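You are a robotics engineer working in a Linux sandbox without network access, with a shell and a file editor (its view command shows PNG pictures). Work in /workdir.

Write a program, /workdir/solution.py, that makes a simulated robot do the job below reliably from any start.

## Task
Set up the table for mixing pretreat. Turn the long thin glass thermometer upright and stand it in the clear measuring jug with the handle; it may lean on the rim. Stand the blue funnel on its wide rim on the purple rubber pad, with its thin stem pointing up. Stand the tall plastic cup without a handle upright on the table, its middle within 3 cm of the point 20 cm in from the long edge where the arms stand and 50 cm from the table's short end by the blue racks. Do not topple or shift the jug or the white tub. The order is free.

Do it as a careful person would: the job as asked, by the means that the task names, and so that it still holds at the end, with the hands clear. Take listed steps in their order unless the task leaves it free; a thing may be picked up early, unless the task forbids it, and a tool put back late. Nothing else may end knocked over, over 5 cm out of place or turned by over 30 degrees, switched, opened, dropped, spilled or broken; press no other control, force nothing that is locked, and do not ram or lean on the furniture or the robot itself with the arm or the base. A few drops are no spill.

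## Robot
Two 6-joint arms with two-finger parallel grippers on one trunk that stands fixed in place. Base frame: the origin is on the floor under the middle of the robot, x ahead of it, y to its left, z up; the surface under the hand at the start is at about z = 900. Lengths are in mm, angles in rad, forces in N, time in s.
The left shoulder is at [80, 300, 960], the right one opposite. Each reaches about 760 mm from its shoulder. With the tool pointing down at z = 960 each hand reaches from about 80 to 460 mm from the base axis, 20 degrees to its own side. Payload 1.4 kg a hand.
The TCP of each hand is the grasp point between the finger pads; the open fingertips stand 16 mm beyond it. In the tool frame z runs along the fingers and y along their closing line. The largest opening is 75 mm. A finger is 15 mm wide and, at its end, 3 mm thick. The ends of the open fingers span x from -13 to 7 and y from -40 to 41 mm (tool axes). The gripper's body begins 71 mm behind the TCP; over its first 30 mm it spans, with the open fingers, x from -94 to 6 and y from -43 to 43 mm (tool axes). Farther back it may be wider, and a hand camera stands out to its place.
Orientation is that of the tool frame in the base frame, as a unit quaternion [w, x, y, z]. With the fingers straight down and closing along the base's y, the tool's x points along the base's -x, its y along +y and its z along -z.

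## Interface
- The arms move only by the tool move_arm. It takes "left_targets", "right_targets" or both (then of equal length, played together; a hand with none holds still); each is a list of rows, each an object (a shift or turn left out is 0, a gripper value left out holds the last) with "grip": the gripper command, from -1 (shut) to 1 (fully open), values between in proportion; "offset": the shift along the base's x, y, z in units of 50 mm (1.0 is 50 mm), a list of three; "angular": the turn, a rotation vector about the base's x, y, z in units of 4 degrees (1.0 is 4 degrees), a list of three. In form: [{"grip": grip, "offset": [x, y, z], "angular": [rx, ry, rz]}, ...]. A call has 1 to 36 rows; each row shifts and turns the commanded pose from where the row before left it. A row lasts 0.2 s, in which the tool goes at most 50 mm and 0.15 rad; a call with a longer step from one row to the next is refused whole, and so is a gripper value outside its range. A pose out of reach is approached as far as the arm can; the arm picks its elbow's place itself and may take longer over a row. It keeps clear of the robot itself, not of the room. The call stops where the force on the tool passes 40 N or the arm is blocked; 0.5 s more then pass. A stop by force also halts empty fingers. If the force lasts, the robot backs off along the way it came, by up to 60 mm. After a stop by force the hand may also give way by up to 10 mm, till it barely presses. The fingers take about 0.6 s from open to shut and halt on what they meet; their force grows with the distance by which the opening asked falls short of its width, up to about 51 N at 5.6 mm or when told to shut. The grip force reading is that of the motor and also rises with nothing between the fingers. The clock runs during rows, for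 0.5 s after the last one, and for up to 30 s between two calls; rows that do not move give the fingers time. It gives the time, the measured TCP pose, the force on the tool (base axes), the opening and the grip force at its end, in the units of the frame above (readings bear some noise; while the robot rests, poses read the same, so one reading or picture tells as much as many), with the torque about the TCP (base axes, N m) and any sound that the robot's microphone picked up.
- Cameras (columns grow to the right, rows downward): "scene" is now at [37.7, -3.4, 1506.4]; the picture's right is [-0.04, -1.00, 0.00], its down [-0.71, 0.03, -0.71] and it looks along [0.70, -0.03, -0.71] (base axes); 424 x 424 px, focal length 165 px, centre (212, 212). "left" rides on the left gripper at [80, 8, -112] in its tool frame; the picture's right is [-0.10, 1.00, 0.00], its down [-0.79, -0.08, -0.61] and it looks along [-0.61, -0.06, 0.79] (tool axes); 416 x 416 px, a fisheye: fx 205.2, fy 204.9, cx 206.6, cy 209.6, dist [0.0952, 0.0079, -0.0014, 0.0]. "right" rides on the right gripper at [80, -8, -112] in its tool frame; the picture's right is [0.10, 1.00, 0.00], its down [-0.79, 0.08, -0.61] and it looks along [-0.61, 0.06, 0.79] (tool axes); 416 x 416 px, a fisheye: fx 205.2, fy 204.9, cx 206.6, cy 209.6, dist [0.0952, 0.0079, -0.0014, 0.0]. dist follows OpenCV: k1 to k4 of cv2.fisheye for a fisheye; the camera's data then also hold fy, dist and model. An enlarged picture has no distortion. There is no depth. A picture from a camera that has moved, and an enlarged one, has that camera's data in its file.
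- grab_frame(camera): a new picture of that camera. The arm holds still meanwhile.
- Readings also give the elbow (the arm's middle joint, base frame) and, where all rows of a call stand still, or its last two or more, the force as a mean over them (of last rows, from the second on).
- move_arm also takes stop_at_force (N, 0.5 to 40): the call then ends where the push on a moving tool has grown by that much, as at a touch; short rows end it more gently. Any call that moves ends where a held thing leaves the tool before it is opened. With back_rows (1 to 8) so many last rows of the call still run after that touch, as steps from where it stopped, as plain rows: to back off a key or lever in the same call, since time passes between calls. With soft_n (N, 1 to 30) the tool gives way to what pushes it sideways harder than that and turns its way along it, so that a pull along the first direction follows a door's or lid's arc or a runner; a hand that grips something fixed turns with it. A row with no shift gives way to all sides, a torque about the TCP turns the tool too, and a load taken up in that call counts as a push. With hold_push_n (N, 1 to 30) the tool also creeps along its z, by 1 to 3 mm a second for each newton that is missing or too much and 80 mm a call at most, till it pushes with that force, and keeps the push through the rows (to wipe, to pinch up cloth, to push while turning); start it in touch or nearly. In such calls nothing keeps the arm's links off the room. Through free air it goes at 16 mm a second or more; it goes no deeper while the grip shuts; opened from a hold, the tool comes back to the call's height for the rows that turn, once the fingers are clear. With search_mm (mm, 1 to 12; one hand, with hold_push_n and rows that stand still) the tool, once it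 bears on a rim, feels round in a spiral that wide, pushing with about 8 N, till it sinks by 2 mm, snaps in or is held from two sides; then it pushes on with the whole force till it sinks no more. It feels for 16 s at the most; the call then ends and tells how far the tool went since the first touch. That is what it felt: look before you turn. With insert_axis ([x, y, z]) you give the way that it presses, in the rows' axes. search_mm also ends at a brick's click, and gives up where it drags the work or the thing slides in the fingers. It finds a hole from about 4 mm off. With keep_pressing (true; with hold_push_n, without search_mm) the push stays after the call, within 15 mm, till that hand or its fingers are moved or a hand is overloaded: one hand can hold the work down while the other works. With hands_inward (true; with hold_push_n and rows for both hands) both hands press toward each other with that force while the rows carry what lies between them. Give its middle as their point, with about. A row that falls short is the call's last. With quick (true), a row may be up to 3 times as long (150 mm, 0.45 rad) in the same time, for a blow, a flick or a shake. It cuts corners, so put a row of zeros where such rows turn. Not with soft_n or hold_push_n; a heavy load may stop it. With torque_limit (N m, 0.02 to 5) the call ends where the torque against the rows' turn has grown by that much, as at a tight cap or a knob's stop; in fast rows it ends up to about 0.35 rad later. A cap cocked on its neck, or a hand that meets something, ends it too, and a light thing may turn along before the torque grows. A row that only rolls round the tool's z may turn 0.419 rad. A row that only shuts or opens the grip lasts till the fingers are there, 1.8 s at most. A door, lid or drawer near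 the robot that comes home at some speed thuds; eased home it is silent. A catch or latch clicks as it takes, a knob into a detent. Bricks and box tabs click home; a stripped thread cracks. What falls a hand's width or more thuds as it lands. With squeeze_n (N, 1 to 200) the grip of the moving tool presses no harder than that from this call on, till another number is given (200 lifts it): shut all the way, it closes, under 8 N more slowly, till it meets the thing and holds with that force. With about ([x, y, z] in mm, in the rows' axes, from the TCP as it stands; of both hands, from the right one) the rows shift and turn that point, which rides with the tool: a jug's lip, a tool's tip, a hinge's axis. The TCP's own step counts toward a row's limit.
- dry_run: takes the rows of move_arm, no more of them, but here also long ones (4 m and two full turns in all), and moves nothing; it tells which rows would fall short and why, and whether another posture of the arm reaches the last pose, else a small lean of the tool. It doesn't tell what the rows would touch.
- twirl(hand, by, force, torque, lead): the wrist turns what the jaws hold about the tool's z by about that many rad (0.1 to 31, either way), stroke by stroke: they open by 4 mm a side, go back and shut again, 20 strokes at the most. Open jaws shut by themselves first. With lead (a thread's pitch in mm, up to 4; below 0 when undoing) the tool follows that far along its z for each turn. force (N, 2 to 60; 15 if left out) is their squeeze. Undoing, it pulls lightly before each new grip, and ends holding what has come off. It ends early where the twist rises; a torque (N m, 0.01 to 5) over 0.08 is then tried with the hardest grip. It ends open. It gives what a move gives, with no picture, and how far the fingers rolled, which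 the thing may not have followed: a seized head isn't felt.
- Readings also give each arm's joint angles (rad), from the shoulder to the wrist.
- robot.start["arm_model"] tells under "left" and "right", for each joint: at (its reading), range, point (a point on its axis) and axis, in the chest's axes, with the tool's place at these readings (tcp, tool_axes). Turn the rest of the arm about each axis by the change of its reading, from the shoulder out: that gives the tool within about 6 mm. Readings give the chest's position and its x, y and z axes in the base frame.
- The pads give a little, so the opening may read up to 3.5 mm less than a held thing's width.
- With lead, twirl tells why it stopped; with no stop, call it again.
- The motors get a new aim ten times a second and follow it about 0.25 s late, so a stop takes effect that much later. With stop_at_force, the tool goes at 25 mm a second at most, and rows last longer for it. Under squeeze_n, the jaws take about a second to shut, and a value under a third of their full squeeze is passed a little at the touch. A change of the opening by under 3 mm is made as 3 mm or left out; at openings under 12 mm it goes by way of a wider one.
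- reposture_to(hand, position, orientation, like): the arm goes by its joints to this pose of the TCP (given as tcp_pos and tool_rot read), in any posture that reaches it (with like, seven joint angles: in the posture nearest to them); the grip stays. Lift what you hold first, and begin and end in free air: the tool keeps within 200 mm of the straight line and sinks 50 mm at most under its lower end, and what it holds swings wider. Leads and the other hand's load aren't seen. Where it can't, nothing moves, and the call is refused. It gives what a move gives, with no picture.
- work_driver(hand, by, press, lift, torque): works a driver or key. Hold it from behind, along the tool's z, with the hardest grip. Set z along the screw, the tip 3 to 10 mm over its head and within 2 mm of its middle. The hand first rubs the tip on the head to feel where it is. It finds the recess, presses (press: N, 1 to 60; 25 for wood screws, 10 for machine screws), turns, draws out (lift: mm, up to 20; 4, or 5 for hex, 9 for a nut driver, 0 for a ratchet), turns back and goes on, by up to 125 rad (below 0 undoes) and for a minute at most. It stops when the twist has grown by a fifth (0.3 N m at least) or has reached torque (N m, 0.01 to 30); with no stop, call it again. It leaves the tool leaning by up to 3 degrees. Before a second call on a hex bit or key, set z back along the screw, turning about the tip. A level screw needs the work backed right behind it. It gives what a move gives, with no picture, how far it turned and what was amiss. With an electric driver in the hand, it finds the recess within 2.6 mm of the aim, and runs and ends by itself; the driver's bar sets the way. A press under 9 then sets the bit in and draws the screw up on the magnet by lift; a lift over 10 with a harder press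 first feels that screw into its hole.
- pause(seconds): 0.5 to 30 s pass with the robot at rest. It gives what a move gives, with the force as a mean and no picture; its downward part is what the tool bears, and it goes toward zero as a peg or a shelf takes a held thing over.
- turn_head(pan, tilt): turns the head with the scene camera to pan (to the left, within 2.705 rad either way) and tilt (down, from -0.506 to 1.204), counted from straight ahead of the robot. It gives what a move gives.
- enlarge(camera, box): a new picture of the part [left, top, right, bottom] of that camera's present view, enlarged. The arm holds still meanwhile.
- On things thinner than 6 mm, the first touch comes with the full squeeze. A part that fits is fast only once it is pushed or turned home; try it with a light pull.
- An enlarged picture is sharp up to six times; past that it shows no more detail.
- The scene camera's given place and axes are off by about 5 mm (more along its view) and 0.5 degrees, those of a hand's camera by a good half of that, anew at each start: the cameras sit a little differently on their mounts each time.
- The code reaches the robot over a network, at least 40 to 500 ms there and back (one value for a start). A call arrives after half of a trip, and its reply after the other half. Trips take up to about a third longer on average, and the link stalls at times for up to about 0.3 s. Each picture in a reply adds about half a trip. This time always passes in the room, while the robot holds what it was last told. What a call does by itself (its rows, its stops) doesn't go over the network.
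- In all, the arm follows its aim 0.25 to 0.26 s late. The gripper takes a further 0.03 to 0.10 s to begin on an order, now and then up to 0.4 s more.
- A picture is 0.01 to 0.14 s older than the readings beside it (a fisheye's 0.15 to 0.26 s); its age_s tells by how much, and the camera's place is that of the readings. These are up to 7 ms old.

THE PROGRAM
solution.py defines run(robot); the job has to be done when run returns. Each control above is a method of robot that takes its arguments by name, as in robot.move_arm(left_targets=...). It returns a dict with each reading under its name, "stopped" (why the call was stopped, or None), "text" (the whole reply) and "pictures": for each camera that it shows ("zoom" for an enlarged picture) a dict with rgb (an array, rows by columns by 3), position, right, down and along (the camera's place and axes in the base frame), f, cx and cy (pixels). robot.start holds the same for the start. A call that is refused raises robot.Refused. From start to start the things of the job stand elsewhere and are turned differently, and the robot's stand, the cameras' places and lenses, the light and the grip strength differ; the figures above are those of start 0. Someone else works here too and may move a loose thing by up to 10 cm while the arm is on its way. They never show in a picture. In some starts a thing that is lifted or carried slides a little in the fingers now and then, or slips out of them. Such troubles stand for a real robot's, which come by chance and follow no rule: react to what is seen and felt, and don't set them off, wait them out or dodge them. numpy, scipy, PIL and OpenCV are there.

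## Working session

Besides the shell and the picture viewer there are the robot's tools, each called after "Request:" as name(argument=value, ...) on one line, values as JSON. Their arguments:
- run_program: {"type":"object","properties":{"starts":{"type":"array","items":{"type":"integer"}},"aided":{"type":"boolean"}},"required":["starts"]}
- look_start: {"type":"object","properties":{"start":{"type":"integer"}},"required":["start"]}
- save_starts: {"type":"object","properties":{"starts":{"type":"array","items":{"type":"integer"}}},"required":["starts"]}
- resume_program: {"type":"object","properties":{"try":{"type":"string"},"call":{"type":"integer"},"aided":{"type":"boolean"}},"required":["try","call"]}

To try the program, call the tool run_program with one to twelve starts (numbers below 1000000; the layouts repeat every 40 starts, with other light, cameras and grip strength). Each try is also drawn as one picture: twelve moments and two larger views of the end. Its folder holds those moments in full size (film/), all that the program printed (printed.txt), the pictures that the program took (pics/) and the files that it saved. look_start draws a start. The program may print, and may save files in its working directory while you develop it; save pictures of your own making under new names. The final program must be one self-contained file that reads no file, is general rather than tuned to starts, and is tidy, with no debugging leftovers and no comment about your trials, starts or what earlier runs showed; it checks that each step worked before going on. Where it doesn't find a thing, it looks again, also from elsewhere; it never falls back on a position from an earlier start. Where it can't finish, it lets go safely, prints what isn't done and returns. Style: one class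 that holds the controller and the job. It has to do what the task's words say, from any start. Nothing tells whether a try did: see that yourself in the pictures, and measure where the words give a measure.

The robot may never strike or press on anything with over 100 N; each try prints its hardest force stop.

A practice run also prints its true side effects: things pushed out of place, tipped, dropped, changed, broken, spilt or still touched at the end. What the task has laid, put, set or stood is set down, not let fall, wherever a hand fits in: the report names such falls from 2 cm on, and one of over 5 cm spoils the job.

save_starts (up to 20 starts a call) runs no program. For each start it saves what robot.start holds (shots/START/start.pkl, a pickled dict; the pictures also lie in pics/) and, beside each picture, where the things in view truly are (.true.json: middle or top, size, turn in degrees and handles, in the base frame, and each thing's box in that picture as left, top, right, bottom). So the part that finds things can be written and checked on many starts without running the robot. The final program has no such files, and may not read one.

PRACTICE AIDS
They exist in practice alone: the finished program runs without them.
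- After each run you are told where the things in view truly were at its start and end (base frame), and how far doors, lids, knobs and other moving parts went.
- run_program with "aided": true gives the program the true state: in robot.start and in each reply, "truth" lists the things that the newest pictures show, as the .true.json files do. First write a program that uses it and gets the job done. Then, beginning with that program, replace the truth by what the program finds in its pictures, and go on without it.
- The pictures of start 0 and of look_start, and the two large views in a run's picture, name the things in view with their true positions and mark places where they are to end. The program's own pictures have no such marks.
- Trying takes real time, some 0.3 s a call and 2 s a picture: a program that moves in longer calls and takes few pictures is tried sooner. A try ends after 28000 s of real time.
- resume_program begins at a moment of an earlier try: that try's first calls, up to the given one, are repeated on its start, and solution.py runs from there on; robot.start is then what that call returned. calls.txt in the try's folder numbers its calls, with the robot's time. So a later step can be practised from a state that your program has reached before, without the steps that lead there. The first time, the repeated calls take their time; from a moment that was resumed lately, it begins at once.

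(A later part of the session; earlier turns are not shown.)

```bash
cd /workdir && wc -l src/*.py && cat src/a_head.py src/b_optics.py
```

```text
   76 src/a_head.py
  169 src/b_optics.py
  197 src/c_find.py
  188 src/d_kin.py
  209 src/e_plan.py
  122 src/f_move.py
  165 src/g_look.py
  201 src/h_job.py
 1327 total
"""Sets the table for mixing pretreat: thermometer into the jug, funnel onto the pad, cup onto its spot.

Lengths are in mm and angles in radians unless a name or comment says degrees.
"""
import itertools

import cv2
import numpy as np
from scipy.optimize import least_squares
from scipy.spatial.transform import Rotation

UP = np.array([0.0, 0.0, 1.0])
TABLE_Z = 900.0
TABLE_DEPTH = 766.0
WORK_LENGTH = 1000.0            # of free table, from the short end to the sleeve press
PRESS_TOP = 1045.0
SPOT_IN, SPOT_ALONG = 200.0, 500.0

# Turned things as (radius, height) from the foot up.
PROFILE = {
    'cup': [(35.0, 0.0), (47.0, 136.0), (48.7, 138.5)],
    'funnel': [(57.5, 0.0), (57.5, 4.0), (8.0, 70.0), (5.6, 125.0)],
    'jug': [(50.0, 0.0), (60.0, 145.0)],
    'tub': [(31.0, 0.0), (43.0, 98.0), (47.0, 98.1), (47.0, 108.0)],
}
MIN_MERIT = {'cup': 0.6, 'jug': 0.58, 'tub': 0.45}
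SIGHT_MERIT = {'cup': 0.3, 'funnel': 0.45}
PAD_SIZE = (150.0, 85.0, 12.0)
ROD_LENGTH, ROD_RADIUS = 300.0, 5.0
BULB_AT, COLLAR_AT = 8.5, 281.5     # from the thermometer's lower end

SIDE = {'left': 1.0, 'right': -1.0}
JOINT_LOW = np.array([-2.0, -1.50, 0.29, -1.50, -1.45, -2.02])
JOINT_HIGH = np.array([2.0, 2.02, 2.95, 1.50, 1.45, 2.02])
JOINT_FRICTION = np.array([0.001, 0.013, 0.010, 0.009, 0.0015, 0.001])
JOINT_PLAY = np.radians([0.6, 0.7, 0.9, 2.5, 2.5, 4.0])     # between a reading and the true angle
WRIST_TO_TCP = np.array([44.0, 0.0, 166.3])
HOME = np.array([1.22, -0.30, 1.20, 1.00, 0.0, 0.0])         # hand high and out to the side
MAX_OPENING = 75.0

# The hand as balls (x, y, z, radius) in the tool frame; a finger's y counts from its inner face.
FINGER_BALLS = np.array([(0, 1, 9, 7), (-4, 3, -8, 11), (-12, 6, -27, 18), (-14, 10, -52, 20), (-55, 8, -55, 24)], float)
HAND_BALLS = np.array([(-44, 0, -95, 50), (-44, 0, -135, 40), (-44, 0, -166, 42), (-88, 0, -166, 36),
                       (45, 0, -120, 20), (80, 0, -112, 18)], float)
ARM_RADIUS = 40.0

OPENING = {'cup': 28.0, 'funnel': 50.0, 'rod': 36.0}
SQUEEZE = {'cup': 25.0, 'funnel': 20.0, 'rod': 22.0}
CARRY_LIFT = 22.0
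ROD_LEAN, ROD_OFF_MIDDLE = np.radians(9.0), 14.0
STOPOVER_COST = 6.0
MAX_TRANSFERS = 16

TASKS = {'cup': 'the cup does not stand on its spot', 'funnel': 'the funnel does not stand on the pad',
         'rod': 'the thermometer does not stand in the jug'}


class PretreatTable:
    """Looks at the table, plans one transfer, makes it, and looks again till all three things stand right."""

    class Trouble(Exception):
        """A step didn't work out."""

    def __init__(self, robot):
        self.robot = robot
        self.reading = robot.start
        self.aim = {hand: self.read_pose(hand) for hand in SIDE}    # the commanded poses
        self.play = {hand: np.zeros(6) for hand in SIDE}            # true joint angles less their readings
        self.head_error = np.zeros(6)
        self.lens = self.corner = self.inward = None
        self.scene = {}
        self.grips, self.grip_costs = {}, {}
        for name, grips in (('cup', self.cup_grips()), ('funnel', self.funnel_grips()), ('rod', self.rod_grips())):
            self.grips[name], self.grip_costs[name] = (np.array(column) for column in zip(*grips))
        self.mistrust = {(name, hand): np.zeros(len(grips)) for name, grips in self.grips.items() for hand in SIDE}

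    # ------------------------------------------------------------------ optics

    @staticmethod
    def unit(v):
        return v / np.maximum(np.linalg.norm(v, axis=-1, keepdims=True), 1e-9)

    @staticmethod
    def heading(angle):
        return np.stack([np.cos(angle), np.sin(angle), np.zeros_like(angle)], -1)

    @staticmethod
    def as_view(shot):
        """A picture with its camera; the colours are smoothed, and raised so that their logarithm is tame."""
        rgb = np.asarray(shot['rgb'], np.float32)
        return {'eye': np.array(shot['position'], float),
                'axes': np.array([shot['right'], shot['down'], shot['along']], float),
                'focal': np.array([shot['f'], shot.get('fy', shot['f'])], float),
                'centre': np.array([shot['cx'], shot['cy']], float),
                'dist': shot['dist'] if shot.get('model') == 'fisheye' else None,
                'rgb': cv2.GaussianBlur(rgb + 12, (0, 0), 0.8),
                'hidden': np.zeros(rgb.shape[:2], bool)}

    @staticmethod
    def displaced(view, change):
        """The view with its camera shifted by change[:3] and turned by change[3:6] degrees."""
        turn = Rotation.from_rotvec(change[3:6], degrees=True).as_matrix()
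        return dict(view, eye=view['eye'] + change[:3], axes=view['axes'] @ turn.T)

    @staticmethod
    def project(view, points):
        d = (np.asarray(points, float) - view['eye']) @ view['axes'].T
        if view['dist'] is None:
            return view['centre'] + view['focal'] * d[..., :2] / np.maximum(d[..., 2:], 1.0)
        r = np.maximum(np.linalg.norm(d[..., :2], axis=-1, keepdims=True), 1e-9)
        angle = np.arctan2(r, d[..., 2:])
        bent = angle * np.polyval([*view['dist'][::-1], 1.0], angle ** 2)
        return view['centre'] + view['focal'] * d[..., :2] * bent / r

    def ray(self, view, pixels):
        xy = (np.asarray(pixels, float) - view['centre']) / view['focal']
        depth = np.ones_like(xy[..., :1])
        if view['dist'] is not None:
            angle = bent = np.maximum(np.linalg.norm(xy, axis=-1, keepdims=True), 1e-9)
            for _ in range(8):
                angle = bent / np.polyval([*view['dist'][::-1], 1.0], angle ** 2)
            xy, depth = xy * np.sin(angle) / bent, np.cos(angle)
        return self.unit(np.concatenate([xy, depth], -1) @ view['axes'])

    def cast(self, view, pixels, height):
        """Where the pixels' rays come down to that height."""
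        d = self.ray(view, pixels)
        return view['eye'] + d * (height - view['eye'][2]) / np.minimum(d[..., 2:], -1e-3)

    @staticmethod
    def sample(image, pixels):
        """The image's values at a two-dimensional array of pixels."""
        grid = np.clip(pixels - 0.5, -9, 9999).astype(np.float32)
        return cv2.remap(image, grid[..., 0], grid[..., 1], cv2.INTER_LINEAR, borderMode=cv2.BORDER_REPLICATE)

    @staticmethod
    def in_sight(view, pixels):
        size = np.array(view['hidden'].shape[::-1])
        at = np.clip(pixels, 0, size - 1).astype(int)
        return ((pixels > 3) & (pixels < size - 3)).all(-1) & ~view['hidden'][at[..., 1], at[..., 0]]

    def trace(self, view, points, tangents):
        """Pixels of an outline and its outward normals in the picture."""
        pixels = self.project(view, points)
        along = self.unit(self.project(view, points + 0.1 * tangents) - pixels)
        return pixels, np.stack([-along[..., 1], along[..., 0]], -1)

    def segment(self, a, b, step):
        t = np.arange(0.5, np.linalg.norm(b - a) / step) * step
        way = self.unit(b - a)
        return a + np.outer(t, way), np.tile(way, (len(t), 1))

    def outline(self, name, foot, eye, step):
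        """Points and tangents of the outline of an upright turned thing, and of its top rim."""
        profile = np.array(PROFILE[name])
        offset = eye - foot
        far, bearing = np.hypot(*offset[:2]), np.arctan2(offset[1], offset[0])
        rises = np.diff(np.vstack([[0, 0], profile, [0, profile[-1, 1]]]), axis=0)
        points, tangents = [], []
        for k, (r, z) in enumerate(profile):
            a = np.linspace(0, 2 * np.pi, max(8, int(2 * np.pi * r / step)), endpoint=False)
            below, above = (dz * (far * np.cos(a - bearing) - r) > dr * (offset[2] - z) for dr, dz in rises[k:k + 2])
            convex = rises[k, 0] * rises[k + 1, 1] > rises[k, 1] * rises[k + 1, 0]
            shown = ((below != above) & convex) | (k == len(profile) - 1 and r > 10)
            points.append(r * self.heading(a[shown]) + z * UP)
            tangents.append(self.heading(a[shown] + np.pi / 2) * np.where(above & ~below, -1, 1)[shown, None]
                            * (-1 if k == len(profile) - 1 and offset[2] < z else 1))
        for (r, z), (dr, dz) in zip(profile[:-1], rises[1:-1]):
            cosine = (r + dr / dz * (offset[2] - z)) / far
            for side in (1, -1) if abs(cosine) < 1 and dz > step else ():
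                out = self.heading(bearing + side * np.arccos(cosine))
                p, t = self.segment(r * out + z * UP, (r + dr) * out + (z + dz) * UP, step)
                points.append(p)
                tangents.append(side * t)
        return foot + np.vstack(points), np.vstack(tangents)

    def support(self, view, points, tangents, blur):
        """How well each of many outlines runs along edges of the picture (up to 1)."""
        pixels, normals = self.trace(view, points, tangents)
        light = np.log(cv2.GaussianBlur(view['rgb'].mean(-1), (0, 0), blur))
        slope = self.sample(np.dstack(np.gradient(light)[::-1]), pixels)
        aligned, total = (slope * normals).sum(-1) ** 2, (slope ** 2).sum(-1)
        seen = self.in_sight(view, pixels)
        merit = ((2 * aligned - total) / (total + (0.007 / blur) ** 2) * seen).sum(1)
        return merit / np.maximum(seen.sum(1), 0.75 * seen.sum(1).max() + 1)

    def nearest_edges(self, view, pixels, normals, width):
        """For each pixel, how far along its normal the likeliest edge lies, and how well it shows (0 to 1)."""
        steps = np.arange(-np.ceil(2 * width) - 1, np.ceil(2 * width) + 1.1, 0.5)
        line = pixels[:, None] + steps[:, None] * normals[:, None]
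        sideways = 1.2 * (normals[:, None, ::-1] * [-1, 1])
        tone = sum(self.sample(view['rgb'], line + k * sideways) for k in (-1, 0, 1))
        tone /= tone.mean(1, keepdims=True) + 1
        slope = np.sqrt(((tone[:, 3:-1] - tone[:, 1:-3]) ** 2).mean(-1))
        left, mid, right, steps = slope[:, :-2], slope[:, 1:-1], slope[:, 2:], steps[3:-3]
        merit = ((mid >= left) & (mid > right)) * mid ** 2 / (mid ** 2 + 0.03 ** 2) * np.exp(-0.5 * (steps / width) ** 2)
        best = np.arange(len(merit)), merit.argmax(1)
        between = (left - right)[best] / np.minimum((left - 2 * mid + right)[best], -1e-9)
        return steps[best[1]] + 0.25 * np.clip(between, -2, 2), merit[best] * self.in_sight(view, pixels)

    def fit_edges(self, model, start, spread, widths, prior=None):
        """Adjusts parameters till the outlines that model(x, x_held) lists as (view, points, tangents) lie on edges.

        Returns the parameters and, for each outline, how well it is borne out (0 to 1).
        """
        x, spread = np.array(start, float), np.array(spread, float)
        prior = x.copy() if prior is None else prior
        for width in widths:
            parts = model(x, x)
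            traces = [self.trace(*part) for part in parts]
            found = [self.nearest_edges(part[0], *trace, width) for part, trace in zip(parts, traces)]
            gap, merit = (np.concatenate(column) for column in zip(*found))
            pixels, normals = (np.vstack(column) for column in zip(*traces))
            jacobian = np.array([
                ((np.vstack([self.project(v, p) for v, p, _ in model(x + nudge, x)]) - pixels) * normals).sum(1)
                for nudge in np.diag(0.01 * spread)]).T / (0.01 * spread)
            step = np.zeros(len(x))
            for _ in range(3):
                weight = merit / (1 + ((gap - jacobian @ step) / (0.7 * width)) ** 2) / (0.5 * (width + 1) ** 2)
                step = np.linalg.solve(jacobian.T @ (jacobian * weight[:, None]) + np.diag(spread ** -2),
                                       jacobian.T @ (weight * gap) + (prior - x) / spread ** 2)
            x += step
        seen = [max(self.in_sight(part[0], trace[0]).sum(), 12) for part, trace in zip(parts, traces)]
        return x, [merit.sum() / count for (_, merit), count in zip(found, seen)]

    def stitch(self, tiles):
        """One view from enlargements of the same picture, with their exposures matched."""
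        focal = tiles[0]['focal']
        corners = np.array([(np.array(c) - t['centre']) * focal / t['focal']
                            for t in tiles for c in ((0, 0), t['hidden'].shape[::-1])])
        centre, size = -corners.min(0), tuple(int(n) for n in np.ptp(corners, axis=0))
        total, weights = np.zeros((*size[::-1], 3), np.float32), np.zeros((*size[::-1], 1), np.float32)
        for tile in tiles:
            scale = focal / tile['focal']
            warp = np.c_[np.diag(scale), centre - scale * tile['centre'] + (scale - 1) / 2]
            tone = cv2.warpAffine(np.log(tile['rgb']), warp, size, borderMode=cv2.BORDER_REPLICATE)
            cover = cv2.dilate(cv2.warpAffine(np.ones(tile['hidden'].shape, np.uint8), warp, size), np.ones((5, 5)))
            weight = np.minimum(cv2.distanceTransform(cover, cv2.DIST_L1, 3), 200)[..., None] ** 2
            shared = (weights * weight)[..., 0] > 0
            if shared.any():
                tone += np.median(total[shared] / weights[shared] - tone[shared], axis=0)
            total += tone * weight
            weights += weight
        return dict(tiles[0], centre=centre, rgb=np.exp(total / np.maximum(weights, 1e-6)), hidden=weights[..., 0] < 5)
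```

```bash
cd /workdir && cat src/c_find.py src/d_kin.py
```

```text
    # ------------------------------------------------------------------ finding things

    def on_table(self, x, y):
        """The point x in from the near edge and y along from the short end."""
        return self.corner + np.multiply.outer(x, self.inward) + np.multiply.outer(y, np.cross(self.inward, UP))

    def edge_gap(self, points):
        """How far inside the free part of the table the points lie."""
        x, y = (points - self.corner) @ self.inward, (points - self.corner) @ np.cross(self.inward, UP)
        return np.minimum(np.minimum(x, TABLE_DEPTH - x), np.minimum(y, WORK_LENGTH - y))

    def table_edges(self, corner, inward):
        along = np.cross(inward, UP)
        far = corner + TABLE_DEPTH * inward
        return [self.segment(corner, corner + WORK_LENGTH * along, 12), self.segment(corner, far, 12),
                self.segment(far, far + WORK_LENGTH * along, 12)]

    def find_table(self, view):
        """Finds the table's corner by the racks, and how far the scene camera sits from where it is said to."""
        light = np.log(view['rgb'].mean(-1))

        def rise(points, way):
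            inside, outside = (self.sample(light, self.project(view, points + k * np.array(way))) for k in (1, -1))
            return np.clip(inside - outside, -0.1, 0.25).mean(1)

        xs, ys = np.arange(180.0, 620.0, 3.0), np.arange(50.0, 900.0, 3.0)
        lines = np.stack(np.broadcast_arrays(xs[:, None], np.linspace(-350, 200, 60), TABLE_Z), -1)
        far = rise(lines + [TABLE_DEPTH, 0, 0], (-18, 0, 0))
        near = xs[(rise(lines, (7, 0, 0)) + cv2.dilate(far, np.ones((15, 1)))[:, 0]).argmax()]
        lines = np.stack(np.broadcast_arrays(near + np.linspace(30, 720, 60), ys[:, None], TABLE_Z), -1)
        end = ys[(rise(lines, (0, -8, 0)) + rise(lines, (0, -30, 0))).argmax()]

        def model(x, _):
            edges = self.table_edges(np.array([x[6], x[7], TABLE_Z]), self.heading(x[8]))
            return [(self.displaced(view, x), *edge) for edge in edges]

        x, merits = self.fit_edges(model, [0] * 6 + [near, end, 0], [3, 3, 3, 0.4, 0.4, 0.4, 30, 30, 0.005],
                                   (8, 6, 4, 3, 2, 1.5, 1))
        if min(merits) < 0.35:
            return False
        self.head_error, self.corner, self.inward = x[:6], np.array([x[6], x[7], TABLE_Z]), self.heading(x[8])
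        return True

    def tint(self, view):
        """The logarithm of the view's colours against that of the bare table."""
        spots = self.on_table(*np.meshgrid(np.arange(10, TABLE_DEPTH, 15), np.arange(10, WORK_LENGTH, 15)))
        pixels = self.project(view, spots)
        tones = self.sample(view['rgb'], pixels)[self.in_sight(view, pixels)]
        if len(tones) < 20:
            tones = view['rgb'].reshape(-1, 3)
        return np.log(view['rgb'] / np.median(tones[tones.sum(1) >= np.median(tones.sum(1))], axis=0))

    def patches(self, view, colour):
        """Patches of a colour as (strength, pixels), the strongest first."""
        red, green, blue = np.moveaxis(self.tint(view), -1, 0)
        excess = {'red': np.minimum(red - green, red - blue) - 0.5 * np.abs(green - blue) - 0.25,
                  'yellow': np.minimum(red - blue, green - blue) - 0.27,
                  'blue': np.minimum(blue - red - 0.35, blue - green - 0.2),
                  'purple': np.minimum(np.minimum(red, blue) - green - 0.08, -0.6 - green)}[colour]
        count, labels, stats, _ = cv2.connectedComponentsWithStats(((excess > 0) & ~view['hidden']).astype(np.uint8))
        strengths = np.bincount(labels.ravel(), np.maximum(excess, 0).ravel(), count)
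        order = [k for k in np.argsort(-strengths) if k > 0 and stats[k, cv2.CC_STAT_AREA] >= 3]
        return [(strengths[k], np.argwhere(labels == k)[:, ::-1] + 0.5) for k in order[:60]]

    def rank_places(self, view, name, feet):
        """How well the outline of an upright cup, jug or tub shows with its foot at each of these places."""
        (r0, _), (r1, height), (rim, top) = PROFILE[name][0], PROFILE[name][1], PROFILE[name][-1]
        offset = view['eye'] - feet
        bearing = np.arctan2(offset[:, 1], offset[:, 0])[:, None]
        half = np.arccos(np.clip((r0 + (r1 - r0) / height * offset[:, 2:]) / np.hypot(offset[:, :1], offset[:, 1:2]), -1, 1))
        around = np.linspace(0, 2 * np.pi, 16, endpoint=False)
        up = np.linspace(0.08, 0.88, 7)[:, None]
        left, right, base = self.heading(bearing + half), self.heading(bearing - half), bearing + half * np.linspace(-1, 1, 9)
        wall = [(out * (r0 + (r1 - r0) * up) + height * up * UP, out * (r1 - r0) + height * UP + 0 * up) for out in (left, right)]
        rings = [(r0 * self.heading(base), self.heading(base + np.pi / 2)),
                 (rim * self.heading(bearing + around) + top * UP, self.heading(bearing + around + np.pi / 2))]
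        points, tangents = (np.concatenate(column, axis=1) for column in zip(*wall, *rings))
        return self.support(view, feet[:, None] + points, tangents, 0.9)

    def fit_upright(self, view, name, foot):
        """The foot of an upright thing that stands about there, and how well its outline shows."""
        def model(x, held):
            points, tangents = self.outline(name, np.append(held, foot[2]), view['eye'], 4)
            return [(view, points + np.append(x - held, 0), tangents)]

        scale = view['focal'][0] / np.linalg.norm(foot - view['eye'])
        x, (merit,) = self.fit_edges(model, foot[:2], [15, 15], [max(1.2, scale * w) for w in (8, 5, 3, 2, 1.5, 1.5)])
        return np.append(x, foot[2]), merit

    def masked(self, view, *bodies):
        """The view with the pictures of these convex sets of points marked as hidden."""
        hidden = view['hidden'].astype(np.uint8)
        for points in bodies:
            hull = cv2.convexHull(np.clip(self.project(view, points), -3000, 3000).astype(np.int32))
            cv2.fillConvexPoly(hidden, hull, 1)
            cv2.polylines(hidden, [hull], True, 1, 7)
        return dict(view, hidden=hidden > 0)

    def without(self, view, name, foot):
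        """The view with an upright thing marked as hidden."""
        rings = [foot + r * self.heading(np.linspace(0, 2 * np.pi, 24)) + z * UP for r, z in PROFILE[name]]
        return self.masked(view, *(np.vstack(pair) for pair in zip(rings, rings[1:])))

    def find_vessel(self, view, name, taken):
        """The foot of the upright cup, jug or tub; it doesn't share a place with any of the feet in taken."""
        feet = self.on_table(*np.meshgrid(np.arange(25, TABLE_DEPTH - 20, 5), np.arange(25, WORK_LENGTH, 6))).reshape(-1, 3)
        for foot in taken:
            feet = feet[np.linalg.norm(feet - foot, axis=1) > 70]
        merits, leads = self.rank_places(view, name, feet), []
        for _ in range(3):
            best = feet[merits.argmax()]
            leads.append(self.fit_upright(view, name, best)[0])
            merits[np.linalg.norm(feet - best, axis=1) < 30] = -1
        merits = self.rank_places(view, name, np.array(leads))
        return leads[merits.argmax()] if merits.max() > MIN_MERIT[name] else None

    def find_funnel(self, view, pad):
        """The foot of the funnel where it stands on its rim, on the table or on the pad."""
        for _, pixels in self.patches(view, 'blue'):
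            middle = self.cast(view, pixels.mean(0), TABLE_Z + 25)
            area = len(pixels) * (np.linalg.norm(middle - view['eye']) / view['focal'][0]) ** 2
            if self.edge_gap(middle) > 0 and 3000 < area < 16000:
                on_pad = pad is not None and self.pad_gap(pad, middle) < 40
                foot, merit = self.fit_upright(view, 'funnel', np.append(middle[:2], TABLE_Z + on_pad * PAD_SIZE[2]))
                if merit > 0.55:
                    return foot
        return None

    def pad_gap(self, pad, point):
        """How far the point lies outside the pad, seen from above; below zero inside it."""
        offset = point - pad[0]
        return max(abs(offset @ pad[1]) - PAD_SIZE[0] / 2, abs(offset @ np.cross(pad[1], UP)) - PAD_SIZE[1] / 2)

    def find_pad(self, view):
        """The middle of the pad's top and the direction of its length, from those parts of it that show."""
        top = TABLE_Z + PAD_SIZE[2]
        parts = [self.cast(view, pixels, top - 4) for _, pixels in self.patches(view, 'purple') if len(pixels) > 25]
        parts = [p for p in parts if self.edge_gap(p.mean(0)) > 0]
        if not parts:
            return None
        cloud = np.vstack([p for p in parts if np.linalg.norm(p.mean(0) - parts[0].mean(0)) < 165])
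        (x, y), (length, width), degrees = cv2.minAreaRect(cloud[:, :2].astype(np.float32))
        if not (125 < max(length, width) < 190 and 65 < min(length, width) < 125):
            return None
        return np.array([x, y, top]), self.heading(np.radians(degrees + 90 * (width > length)))

    def find_lying_rod(self, view):
        """The lower end of the thermometer and its direction, where it lies on the table."""
        marks = []
        for colour in ('red', 'yellow'):
            spots = [(strength, self.cast(view, pixels.mean(0), TABLE_Z + ROD_RADIUS), len(pixels))
                     for strength, pixels in self.patches(view, colour)]
            marks.append([(strength, p) for strength, p, count in spots if self.edge_gap(p) > -100
                          and count * (np.linalg.norm(p - view['eye']) / view['focal'][0]) ** 2 < 700])
        pairs = [(a * b, bulb, collar) for a, bulb in marks[0] for b, collar in marks[1]
                 if abs(np.linalg.norm(collar - bulb) - COLLAR_AT + BULB_AT) < 20 and self.edge_gap((bulb + collar) / 2) > 0]
        if not pairs:
            return None
        _, bulb, collar = max(pairs, key=lambda pair: pair[0])
        way = self.unit(collar - bulb)
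        return (bulb + collar) / 2 - way * (BULB_AT + COLLAR_AT) / 2, way

    def find_standing_rod(self, view, jug):
        """The lower end of the thermometer and its direction, where it stands in the jug."""
        bulbs = [self.cast(view, pixels.mean(0), TABLE_Z + 13) for _, pixels in self.patches(view, 'red')]
        collars = [self.ray(view, pixels.mean(0)) for _, pixels in self.patches(view, 'yellow')]
        for bulb, ray in itertools.product([b for b in bulbs if np.hypot(*(b - jug)[:2]) < 54], collars):
            nearest = (bulb - view['eye']) @ ray
            spare = (COLLAR_AT - BULB_AT) ** 2 - np.sum((view['eye'] + nearest * ray - bulb) ** 2)
            for side in (-1, 1) if spare > 0 else ():
                way = self.unit(view['eye'] + (nearest + side * np.sqrt(spare)) * ray - bulb)
                if way[2] > 0.75 and np.hypot(*(bulb + way * 132 / way[2] - jug)[:2]) < 68:
                    return bulb - BULB_AT * way, way
        return None

    def fit_marks(self, view, marks, spread, doubt):
        """Adjusts parameters till bulb and collar, which marks(x) gives, are where the picture shows them.

        Looks up to about doubt mm from where they are expected. Returns the parameters and the colours that were seen.
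        """
        x, seen = np.zeros(len(spread)), {}
        for k, colour in enumerate(('red', 'yellow')):
            expected = marks(x)[k]
            scale = view['focal'][0] / np.linalg.norm(expected - view['eye'])
            spots = [(strength / scale ** 2, pixels.mean(0)) for strength, pixels in self.patches(view, colour)
                     if len(pixels) < 700 * scale ** 2]
            weights = [strength * np.exp(-2 * np.sum((at - self.project(view, expected)) ** 2) / (scale * doubt) ** 2)
                       for strength, at in spots]
            if spots and max(weights) > 1:
                seen[colour] = k, spots[np.argmax(weights)][1], scale

        def misfit(x):
            pixels = self.project(view, marks(x * spread))
            return np.concatenate([x] + [(pixels[k] - at) / (1.5 * scale) for k, at, scale in seen.values()])

        return least_squares(misfit, x).x * spread, list(seen)

    # ------------------------------------------------------------------ poses and kinematics

    @staticmethod
    def turn(axis, angle):
        """Poses (4 x 4) that turn about the x, y or z axis (0, 1 or 2)."""
        pose = np.tile(np.eye(4), (*np.shape(angle), 1, 1))
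        i, j = (axis + 1) % 3, (axis + 2) % 3
        pose[..., i, i] = pose[..., j, j] = np.cos(angle)
        pose[..., j, i] = np.sin(angle)
        pose[..., i, j] = -pose[..., j, i]
        return pose

    @staticmethod
    def shift(offset):
        """Poses (4 x 4) that only shift."""
        pose = np.tile(np.eye(4), (*np.shape(offset)[:-1], 1, 1))
        pose[..., :3, 3] = offset
        return pose

    @staticmethod
    def apply(pose, points):
        return points @ np.swapaxes(pose[..., :3, :3], -1, -2) + pose[..., None, :3, 3]

    @staticmethod
    def mount(hand):
        """Where the arm's first axis meets the height of its shoulder."""
        return np.array([60.0, 300.0 * SIDE[hand], 960.0])

    @staticmethod
    def home(hand):
        return HOME * [SIDE[hand], 1, 1, 1, 1, 1]

    def bearing(self, hand, points):
        offset = points - self.mount(hand)
        return np.arctan2(offset[..., 1], offset[..., 0])

    def links(self, hand, q):
        """The poses of elbow, forearm's end, wrist centre and tool for these joint angles."""
        shoulder = self.shift(self.mount(hand)) @ self.turn(2, q[..., 0]) @ self.shift([20, 0, 0])
        elbow = shoulder @ self.turn(1, q[..., 1]) @ self.shift([0, 0, 264])
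        forearm = elbow @ self.turn(1, q[..., 2]) @ self.shift([-60, 0, 245])
        wrist = forearm @ self.turn(1, q[..., 3]) @ self.shift([0, 0, 74])
        return elbow, forearm, wrist, wrist @ self.turn(0, q[..., 4]) @ self.turn(2, q[..., 5]) @ self.shift(WRIST_TO_TCP)

    def tool_pose(self, hand, q):
        return self.links(hand, q)[-1]

    def joints_for(self, hand, pose):
        """Joint angles that give these tool poses; NaN where there are none."""
        wrist = pose[..., :3, 3] - pose[..., :3, :3] @ WRIST_TO_TCP
        base = self.bearing(hand, wrist)
        local = self.turn(2, -base) @ pose
        pitch = (np.arctan2(local[..., 0, 2], local[..., 2, 2]) + np.pi / 4) % (2 * np.pi) - np.pi / 4
        wrist = wrist - self.mount(hand)
        out = np.hypot(wrist[..., 0], wrist[..., 1]) - 20 - 74 * np.sin(pitch)
        up = wrist[..., 2] - 74 * np.cos(pitch)
        forearm = np.hypot(60, 245)
        bend = np.arccos(np.clip((out ** 2 + up ** 2 - 264 ** 2 - forearm ** 2) / (2 * 264 * forearm), -1, 1))
        shoulder = np.arctan2(out, up) - np.arctan2(forearm * np.sin(bend), 264 + forearm * np.cos(bend))
        elbow = bend + np.arctan2(60, 245)
        q = np.stack([base, shoulder, elbow, pitch - shoulder - elbow, -np.arcsin(np.clip(local[..., 1, 2], -1, 1)),
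                      np.arctan2(local[..., 1, 0], local[..., 1, 1])], -1)
        readings = q - self.play[hand]
        allowed = ((readings >= JOINT_LOW) & (readings <= JOINT_HIGH)).all(-1) & (bend > 0)
        return np.where(allowed[..., None], q, np.nan)

    def drawn_back(self, hand, pose, up, back):
        """The pose raised, and drawn back toward the arm's own axis."""
        return self.shift(up * UP - back * self.heading(self.bearing(hand, pose[..., :3, 3]))) @ pose

    # ------------------------------------------------------------------ keeping clear

    def obstacles(self, scene, *skip):
        """The things of a scene as upright cylinders (x, y, radius, top)."""
        press = self.on_table(0, WORK_LENGTH + 9000)
        cylinders = [(0, 0, 70, 1600), (*press[:2], 9000, PRESS_TOP)]
        for name, place in scene.items():
            if name in skip:
                continue
            if name == 'pad':
                cylinders += [(*(place[0] + k * place[1])[:2], 54, place[0][2]) for k in (-42, 0, 42)]
            elif self.stands(name, place):
                cylinders.append((*scene['jug'][:2], 115, TABLE_Z + ROD_LENGTH + 5))
            elif name == 'rod':
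                cylinders += [(*(place[0] + k * place[1])[:2], 14, TABLE_Z + 13) for k in np.linspace(8, 292, 11)]
            else:
                tiers = {'cup': [(50, 141)], 'tub': [(49, 110)], 'jug': [(112, 147)],
                         'funnel': [(78, 8), (50, 30), (30, 60), (12, 126)]}[name]
                cylinders += [(*place[:2], radius, place[2] + top) for radius, top in tiers]
        return np.array(cylinders, float)

    @staticmethod
    def body_balls(name):
        """A thing of the job as balls (x, y, z, radius) in its own frame."""
        if name == 'rod':
            return np.array([(x, 0, 0, 6) for x in np.linspace(5, ROD_LENGTH - 5, 15)])
        around = np.linspace(0, 2 * np.pi, 10, endpoint=False)
        rings = {'cup': [(28, 8, 8), (20, 60, 22), (24, 118, 25)], 'funnel': [(68, 8, 8), (30, 20, 18)]}[name]
        return np.array([(r * np.cos(a), r * np.sin(a), z, size) for r, z, size in rings for a in around])

    @staticmethod
    def gaps(centres, radii, cylinders):
        """The least distance of each set of balls from the cylinders; below zero where they overlap."""
        beside = np.hypot(centres[..., :1] - cylinders[:, 0], centres[..., 1:2] - cylinders[:, 1]) - cylinders[:, 2]
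        above = centres[..., 2:] - cylinders[:, 3]
        distance = np.hypot(np.maximum(beside, 0), np.maximum(above, 0)) + np.minimum(np.maximum(beside, above), 0)
        return (distance.min(-1) - radii).min(-1)

    def clearance(self, hand, q, cylinders, opening, load=None):
        """The least gap that arm, hand and load (balls in the tool frame) leave to the things and the table."""
        elbow, forearm, wrist, tool = self.links(hand, q)
        fingers = FINGER_BALLS + [0, opening / 2, 0, 0]
        balls = np.vstack([fingers, fingers * [1, -1, 1, 1], HAND_BALLS] + ([] if load is None else [load]))
        arm = [elbow + (forearm - elbow) * k for k in (0, 0.25, 0.5, 0.75, 1)] + [(forearm + wrist) / 2]
        centres = np.concatenate([self.apply(tool, balls[:, :3]), np.stack(arm, -3)[..., :3, 3]], -2)
        radii = np.append(balls[:, 3], [ARM_RADIUS] * len(arm))
        over_table = centres[..., 2] - radii - TABLE_Z + 5
        over_table[..., [0, 1, len(fingers), len(fingers) + 1]] += 30
        over_table[..., 2 * len(fingers) + len(HAND_BALLS):len(balls)] += 15
        return np.minimum(self.gaps(centres, radii, cylinders), over_table.min(-1))

    def clearest(self, hand, paths, cylinders, opening, load=None):
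        """The first of these paths (arrays of joint angles) that keeps well clear, else the best that is clear at all."""
        best, best_gap = None, -8.0
        for path in paths:
            if not np.isnan(path).any():
                gaps = self.clearance(hand, path, cylinders, opening, load)
                travel = np.append(0, np.linalg.norm(np.diff(self.tool_pose(hand, path)[:, :3, 3], axis=0), axis=1).cumsum())
                needed = np.minimum(np.minimum(gaps[0] + 0.1 * travel, gaps[-1] + 0.1 * (travel[-1] - travel)) - 4, 22)
                if (gaps >= needed).all():
                    return path
                if gaps.min() > 4 and (gaps - needed).min() > best_gap:
                    best, best_gap = path, (gaps - needed).min()
        return best

    @staticmethod
    def through(stops, step):
        """Points at most about one step apart on the straight lines through the stops."""
        legs = [np.linspace(a, b, int(np.nan_to_num(np.abs((b - a) / step).max())) + 2)[1:] for a, b in zip(stops, stops[1:])]
        return np.vstack([stops[0], *legs])

    def free_path(self, hand, start, end, cylinders, opening, load=None):
        """Joint angles from start to end, by way of higher poses where the direct way isn't clear."""
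        def escapes(q):
            pose = self.tool_pose(hand, q)
            ways = [self.joints_for(hand, self.drawn_back(hand, pose, up, back))
                    for up, back in ((50, 20), (100, 50), (30, 90), (170, 90), (100, 0))]
            return [[]] + [[way] for way in ways if not np.isnan(way[0])]

        def length(stops):
            return (np.abs(np.diff(stops, axis=0)) * [3, 3, 2, 1, 1, 0.5]).sum() + 0.2 * len(stops)

        high = [np.array([base, *shape, *wrist]) for base in (start[0], end[0], start[0] + 0.5, start[0] - 0.5)
                for shape in (HOME[1:4], (0.0, 1.25, 1.4), (0.3, 0.6, 1.2), (0.2, 0.9, 0.6))
                for wrist in (start[4:], end[4:])]
        middles = [[]] + [[q] for q in high] + [[q, np.append(end[0], q[1:])] for q in high[:8]]
        options = sorted(([start, *a, *b, *c, end] for a in escapes(start) for b in middles for c in escapes(end)), key=length)
        return self.clearest(hand, (self.through(stops, 0.04) for stops in options), cylinders, opening, load)

    def level_path(self, hand, start, end, cylinders, load):
        """Joint angles between two poses that differ by a turn about the vertical: as low and short as is clear."""
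        def stop(position, twist):
            return np.append(position, twist)

        def path(up, via):
            (a, twist_a), (b, twist_b) = ends
            high = [self.drawn_back(hand, pose, up, 0.5 * up)[:3, 3] for pose in (start, end)]
            middle = [] if via is None else [stop(np.append(via[:2], max(high[0][2], high[1][2])), (twist_a + twist_b) / 2)]
            track = self.through([stop(a, twist_a), stop(high[0], twist_a), *middle, stop(high[1], twist_b), stop(b, twist_b)],
                                 np.array([15, 15, 15, 0.06]))
            angles = self.bearing(hand, track[:, :3]) - self.bearing(hand, a) + track[:, 3]
            return self.joints_for(hand, self.shift(track[:, :3]) @ self.turn(2, angles) @ self.shift(-a) @ start)

        a, b = start[:3, 3], end[:3, 3]
        turned = end[:3, :3] @ start[:3, :3].T
        twist = np.arctan2(turned[1, 0], turned[0, 0]) - self.bearing(hand, b) + self.bearing(hand, a)
        roll = self.joints_for(hand, start)[5] - self.joints_for(hand, end)[5]
        ends = (a, 0.0), (b, (twist - roll + np.pi) % (2 * np.pi) - np.pi + roll)
        vias = sorted(self.grid(70, 50), key=lambda p: np.linalg.norm((p - a)[:2]) + np.linalg.norm((p - b)[:2]))
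        paths = (path(up, via) for up in (0, 25, 80, 125, 150) for via in [None, *vias[:50]])
        return self.clearest(hand, paths, cylinders, 10, load)

    def grid(self, margin, step):
        """Points on the free part of the table that one of the hands comes near."""
        points = self.on_table(*np.meshgrid(np.arange(margin, TABLE_DEPTH - margin, step),
                                            np.arange(margin, WORK_LENGTH - margin, step))).reshape(-1, 3)
        return points[np.min([np.linalg.norm(points - self.mount(hand), axis=1) for hand in SIDE], axis=0) < 700]
```

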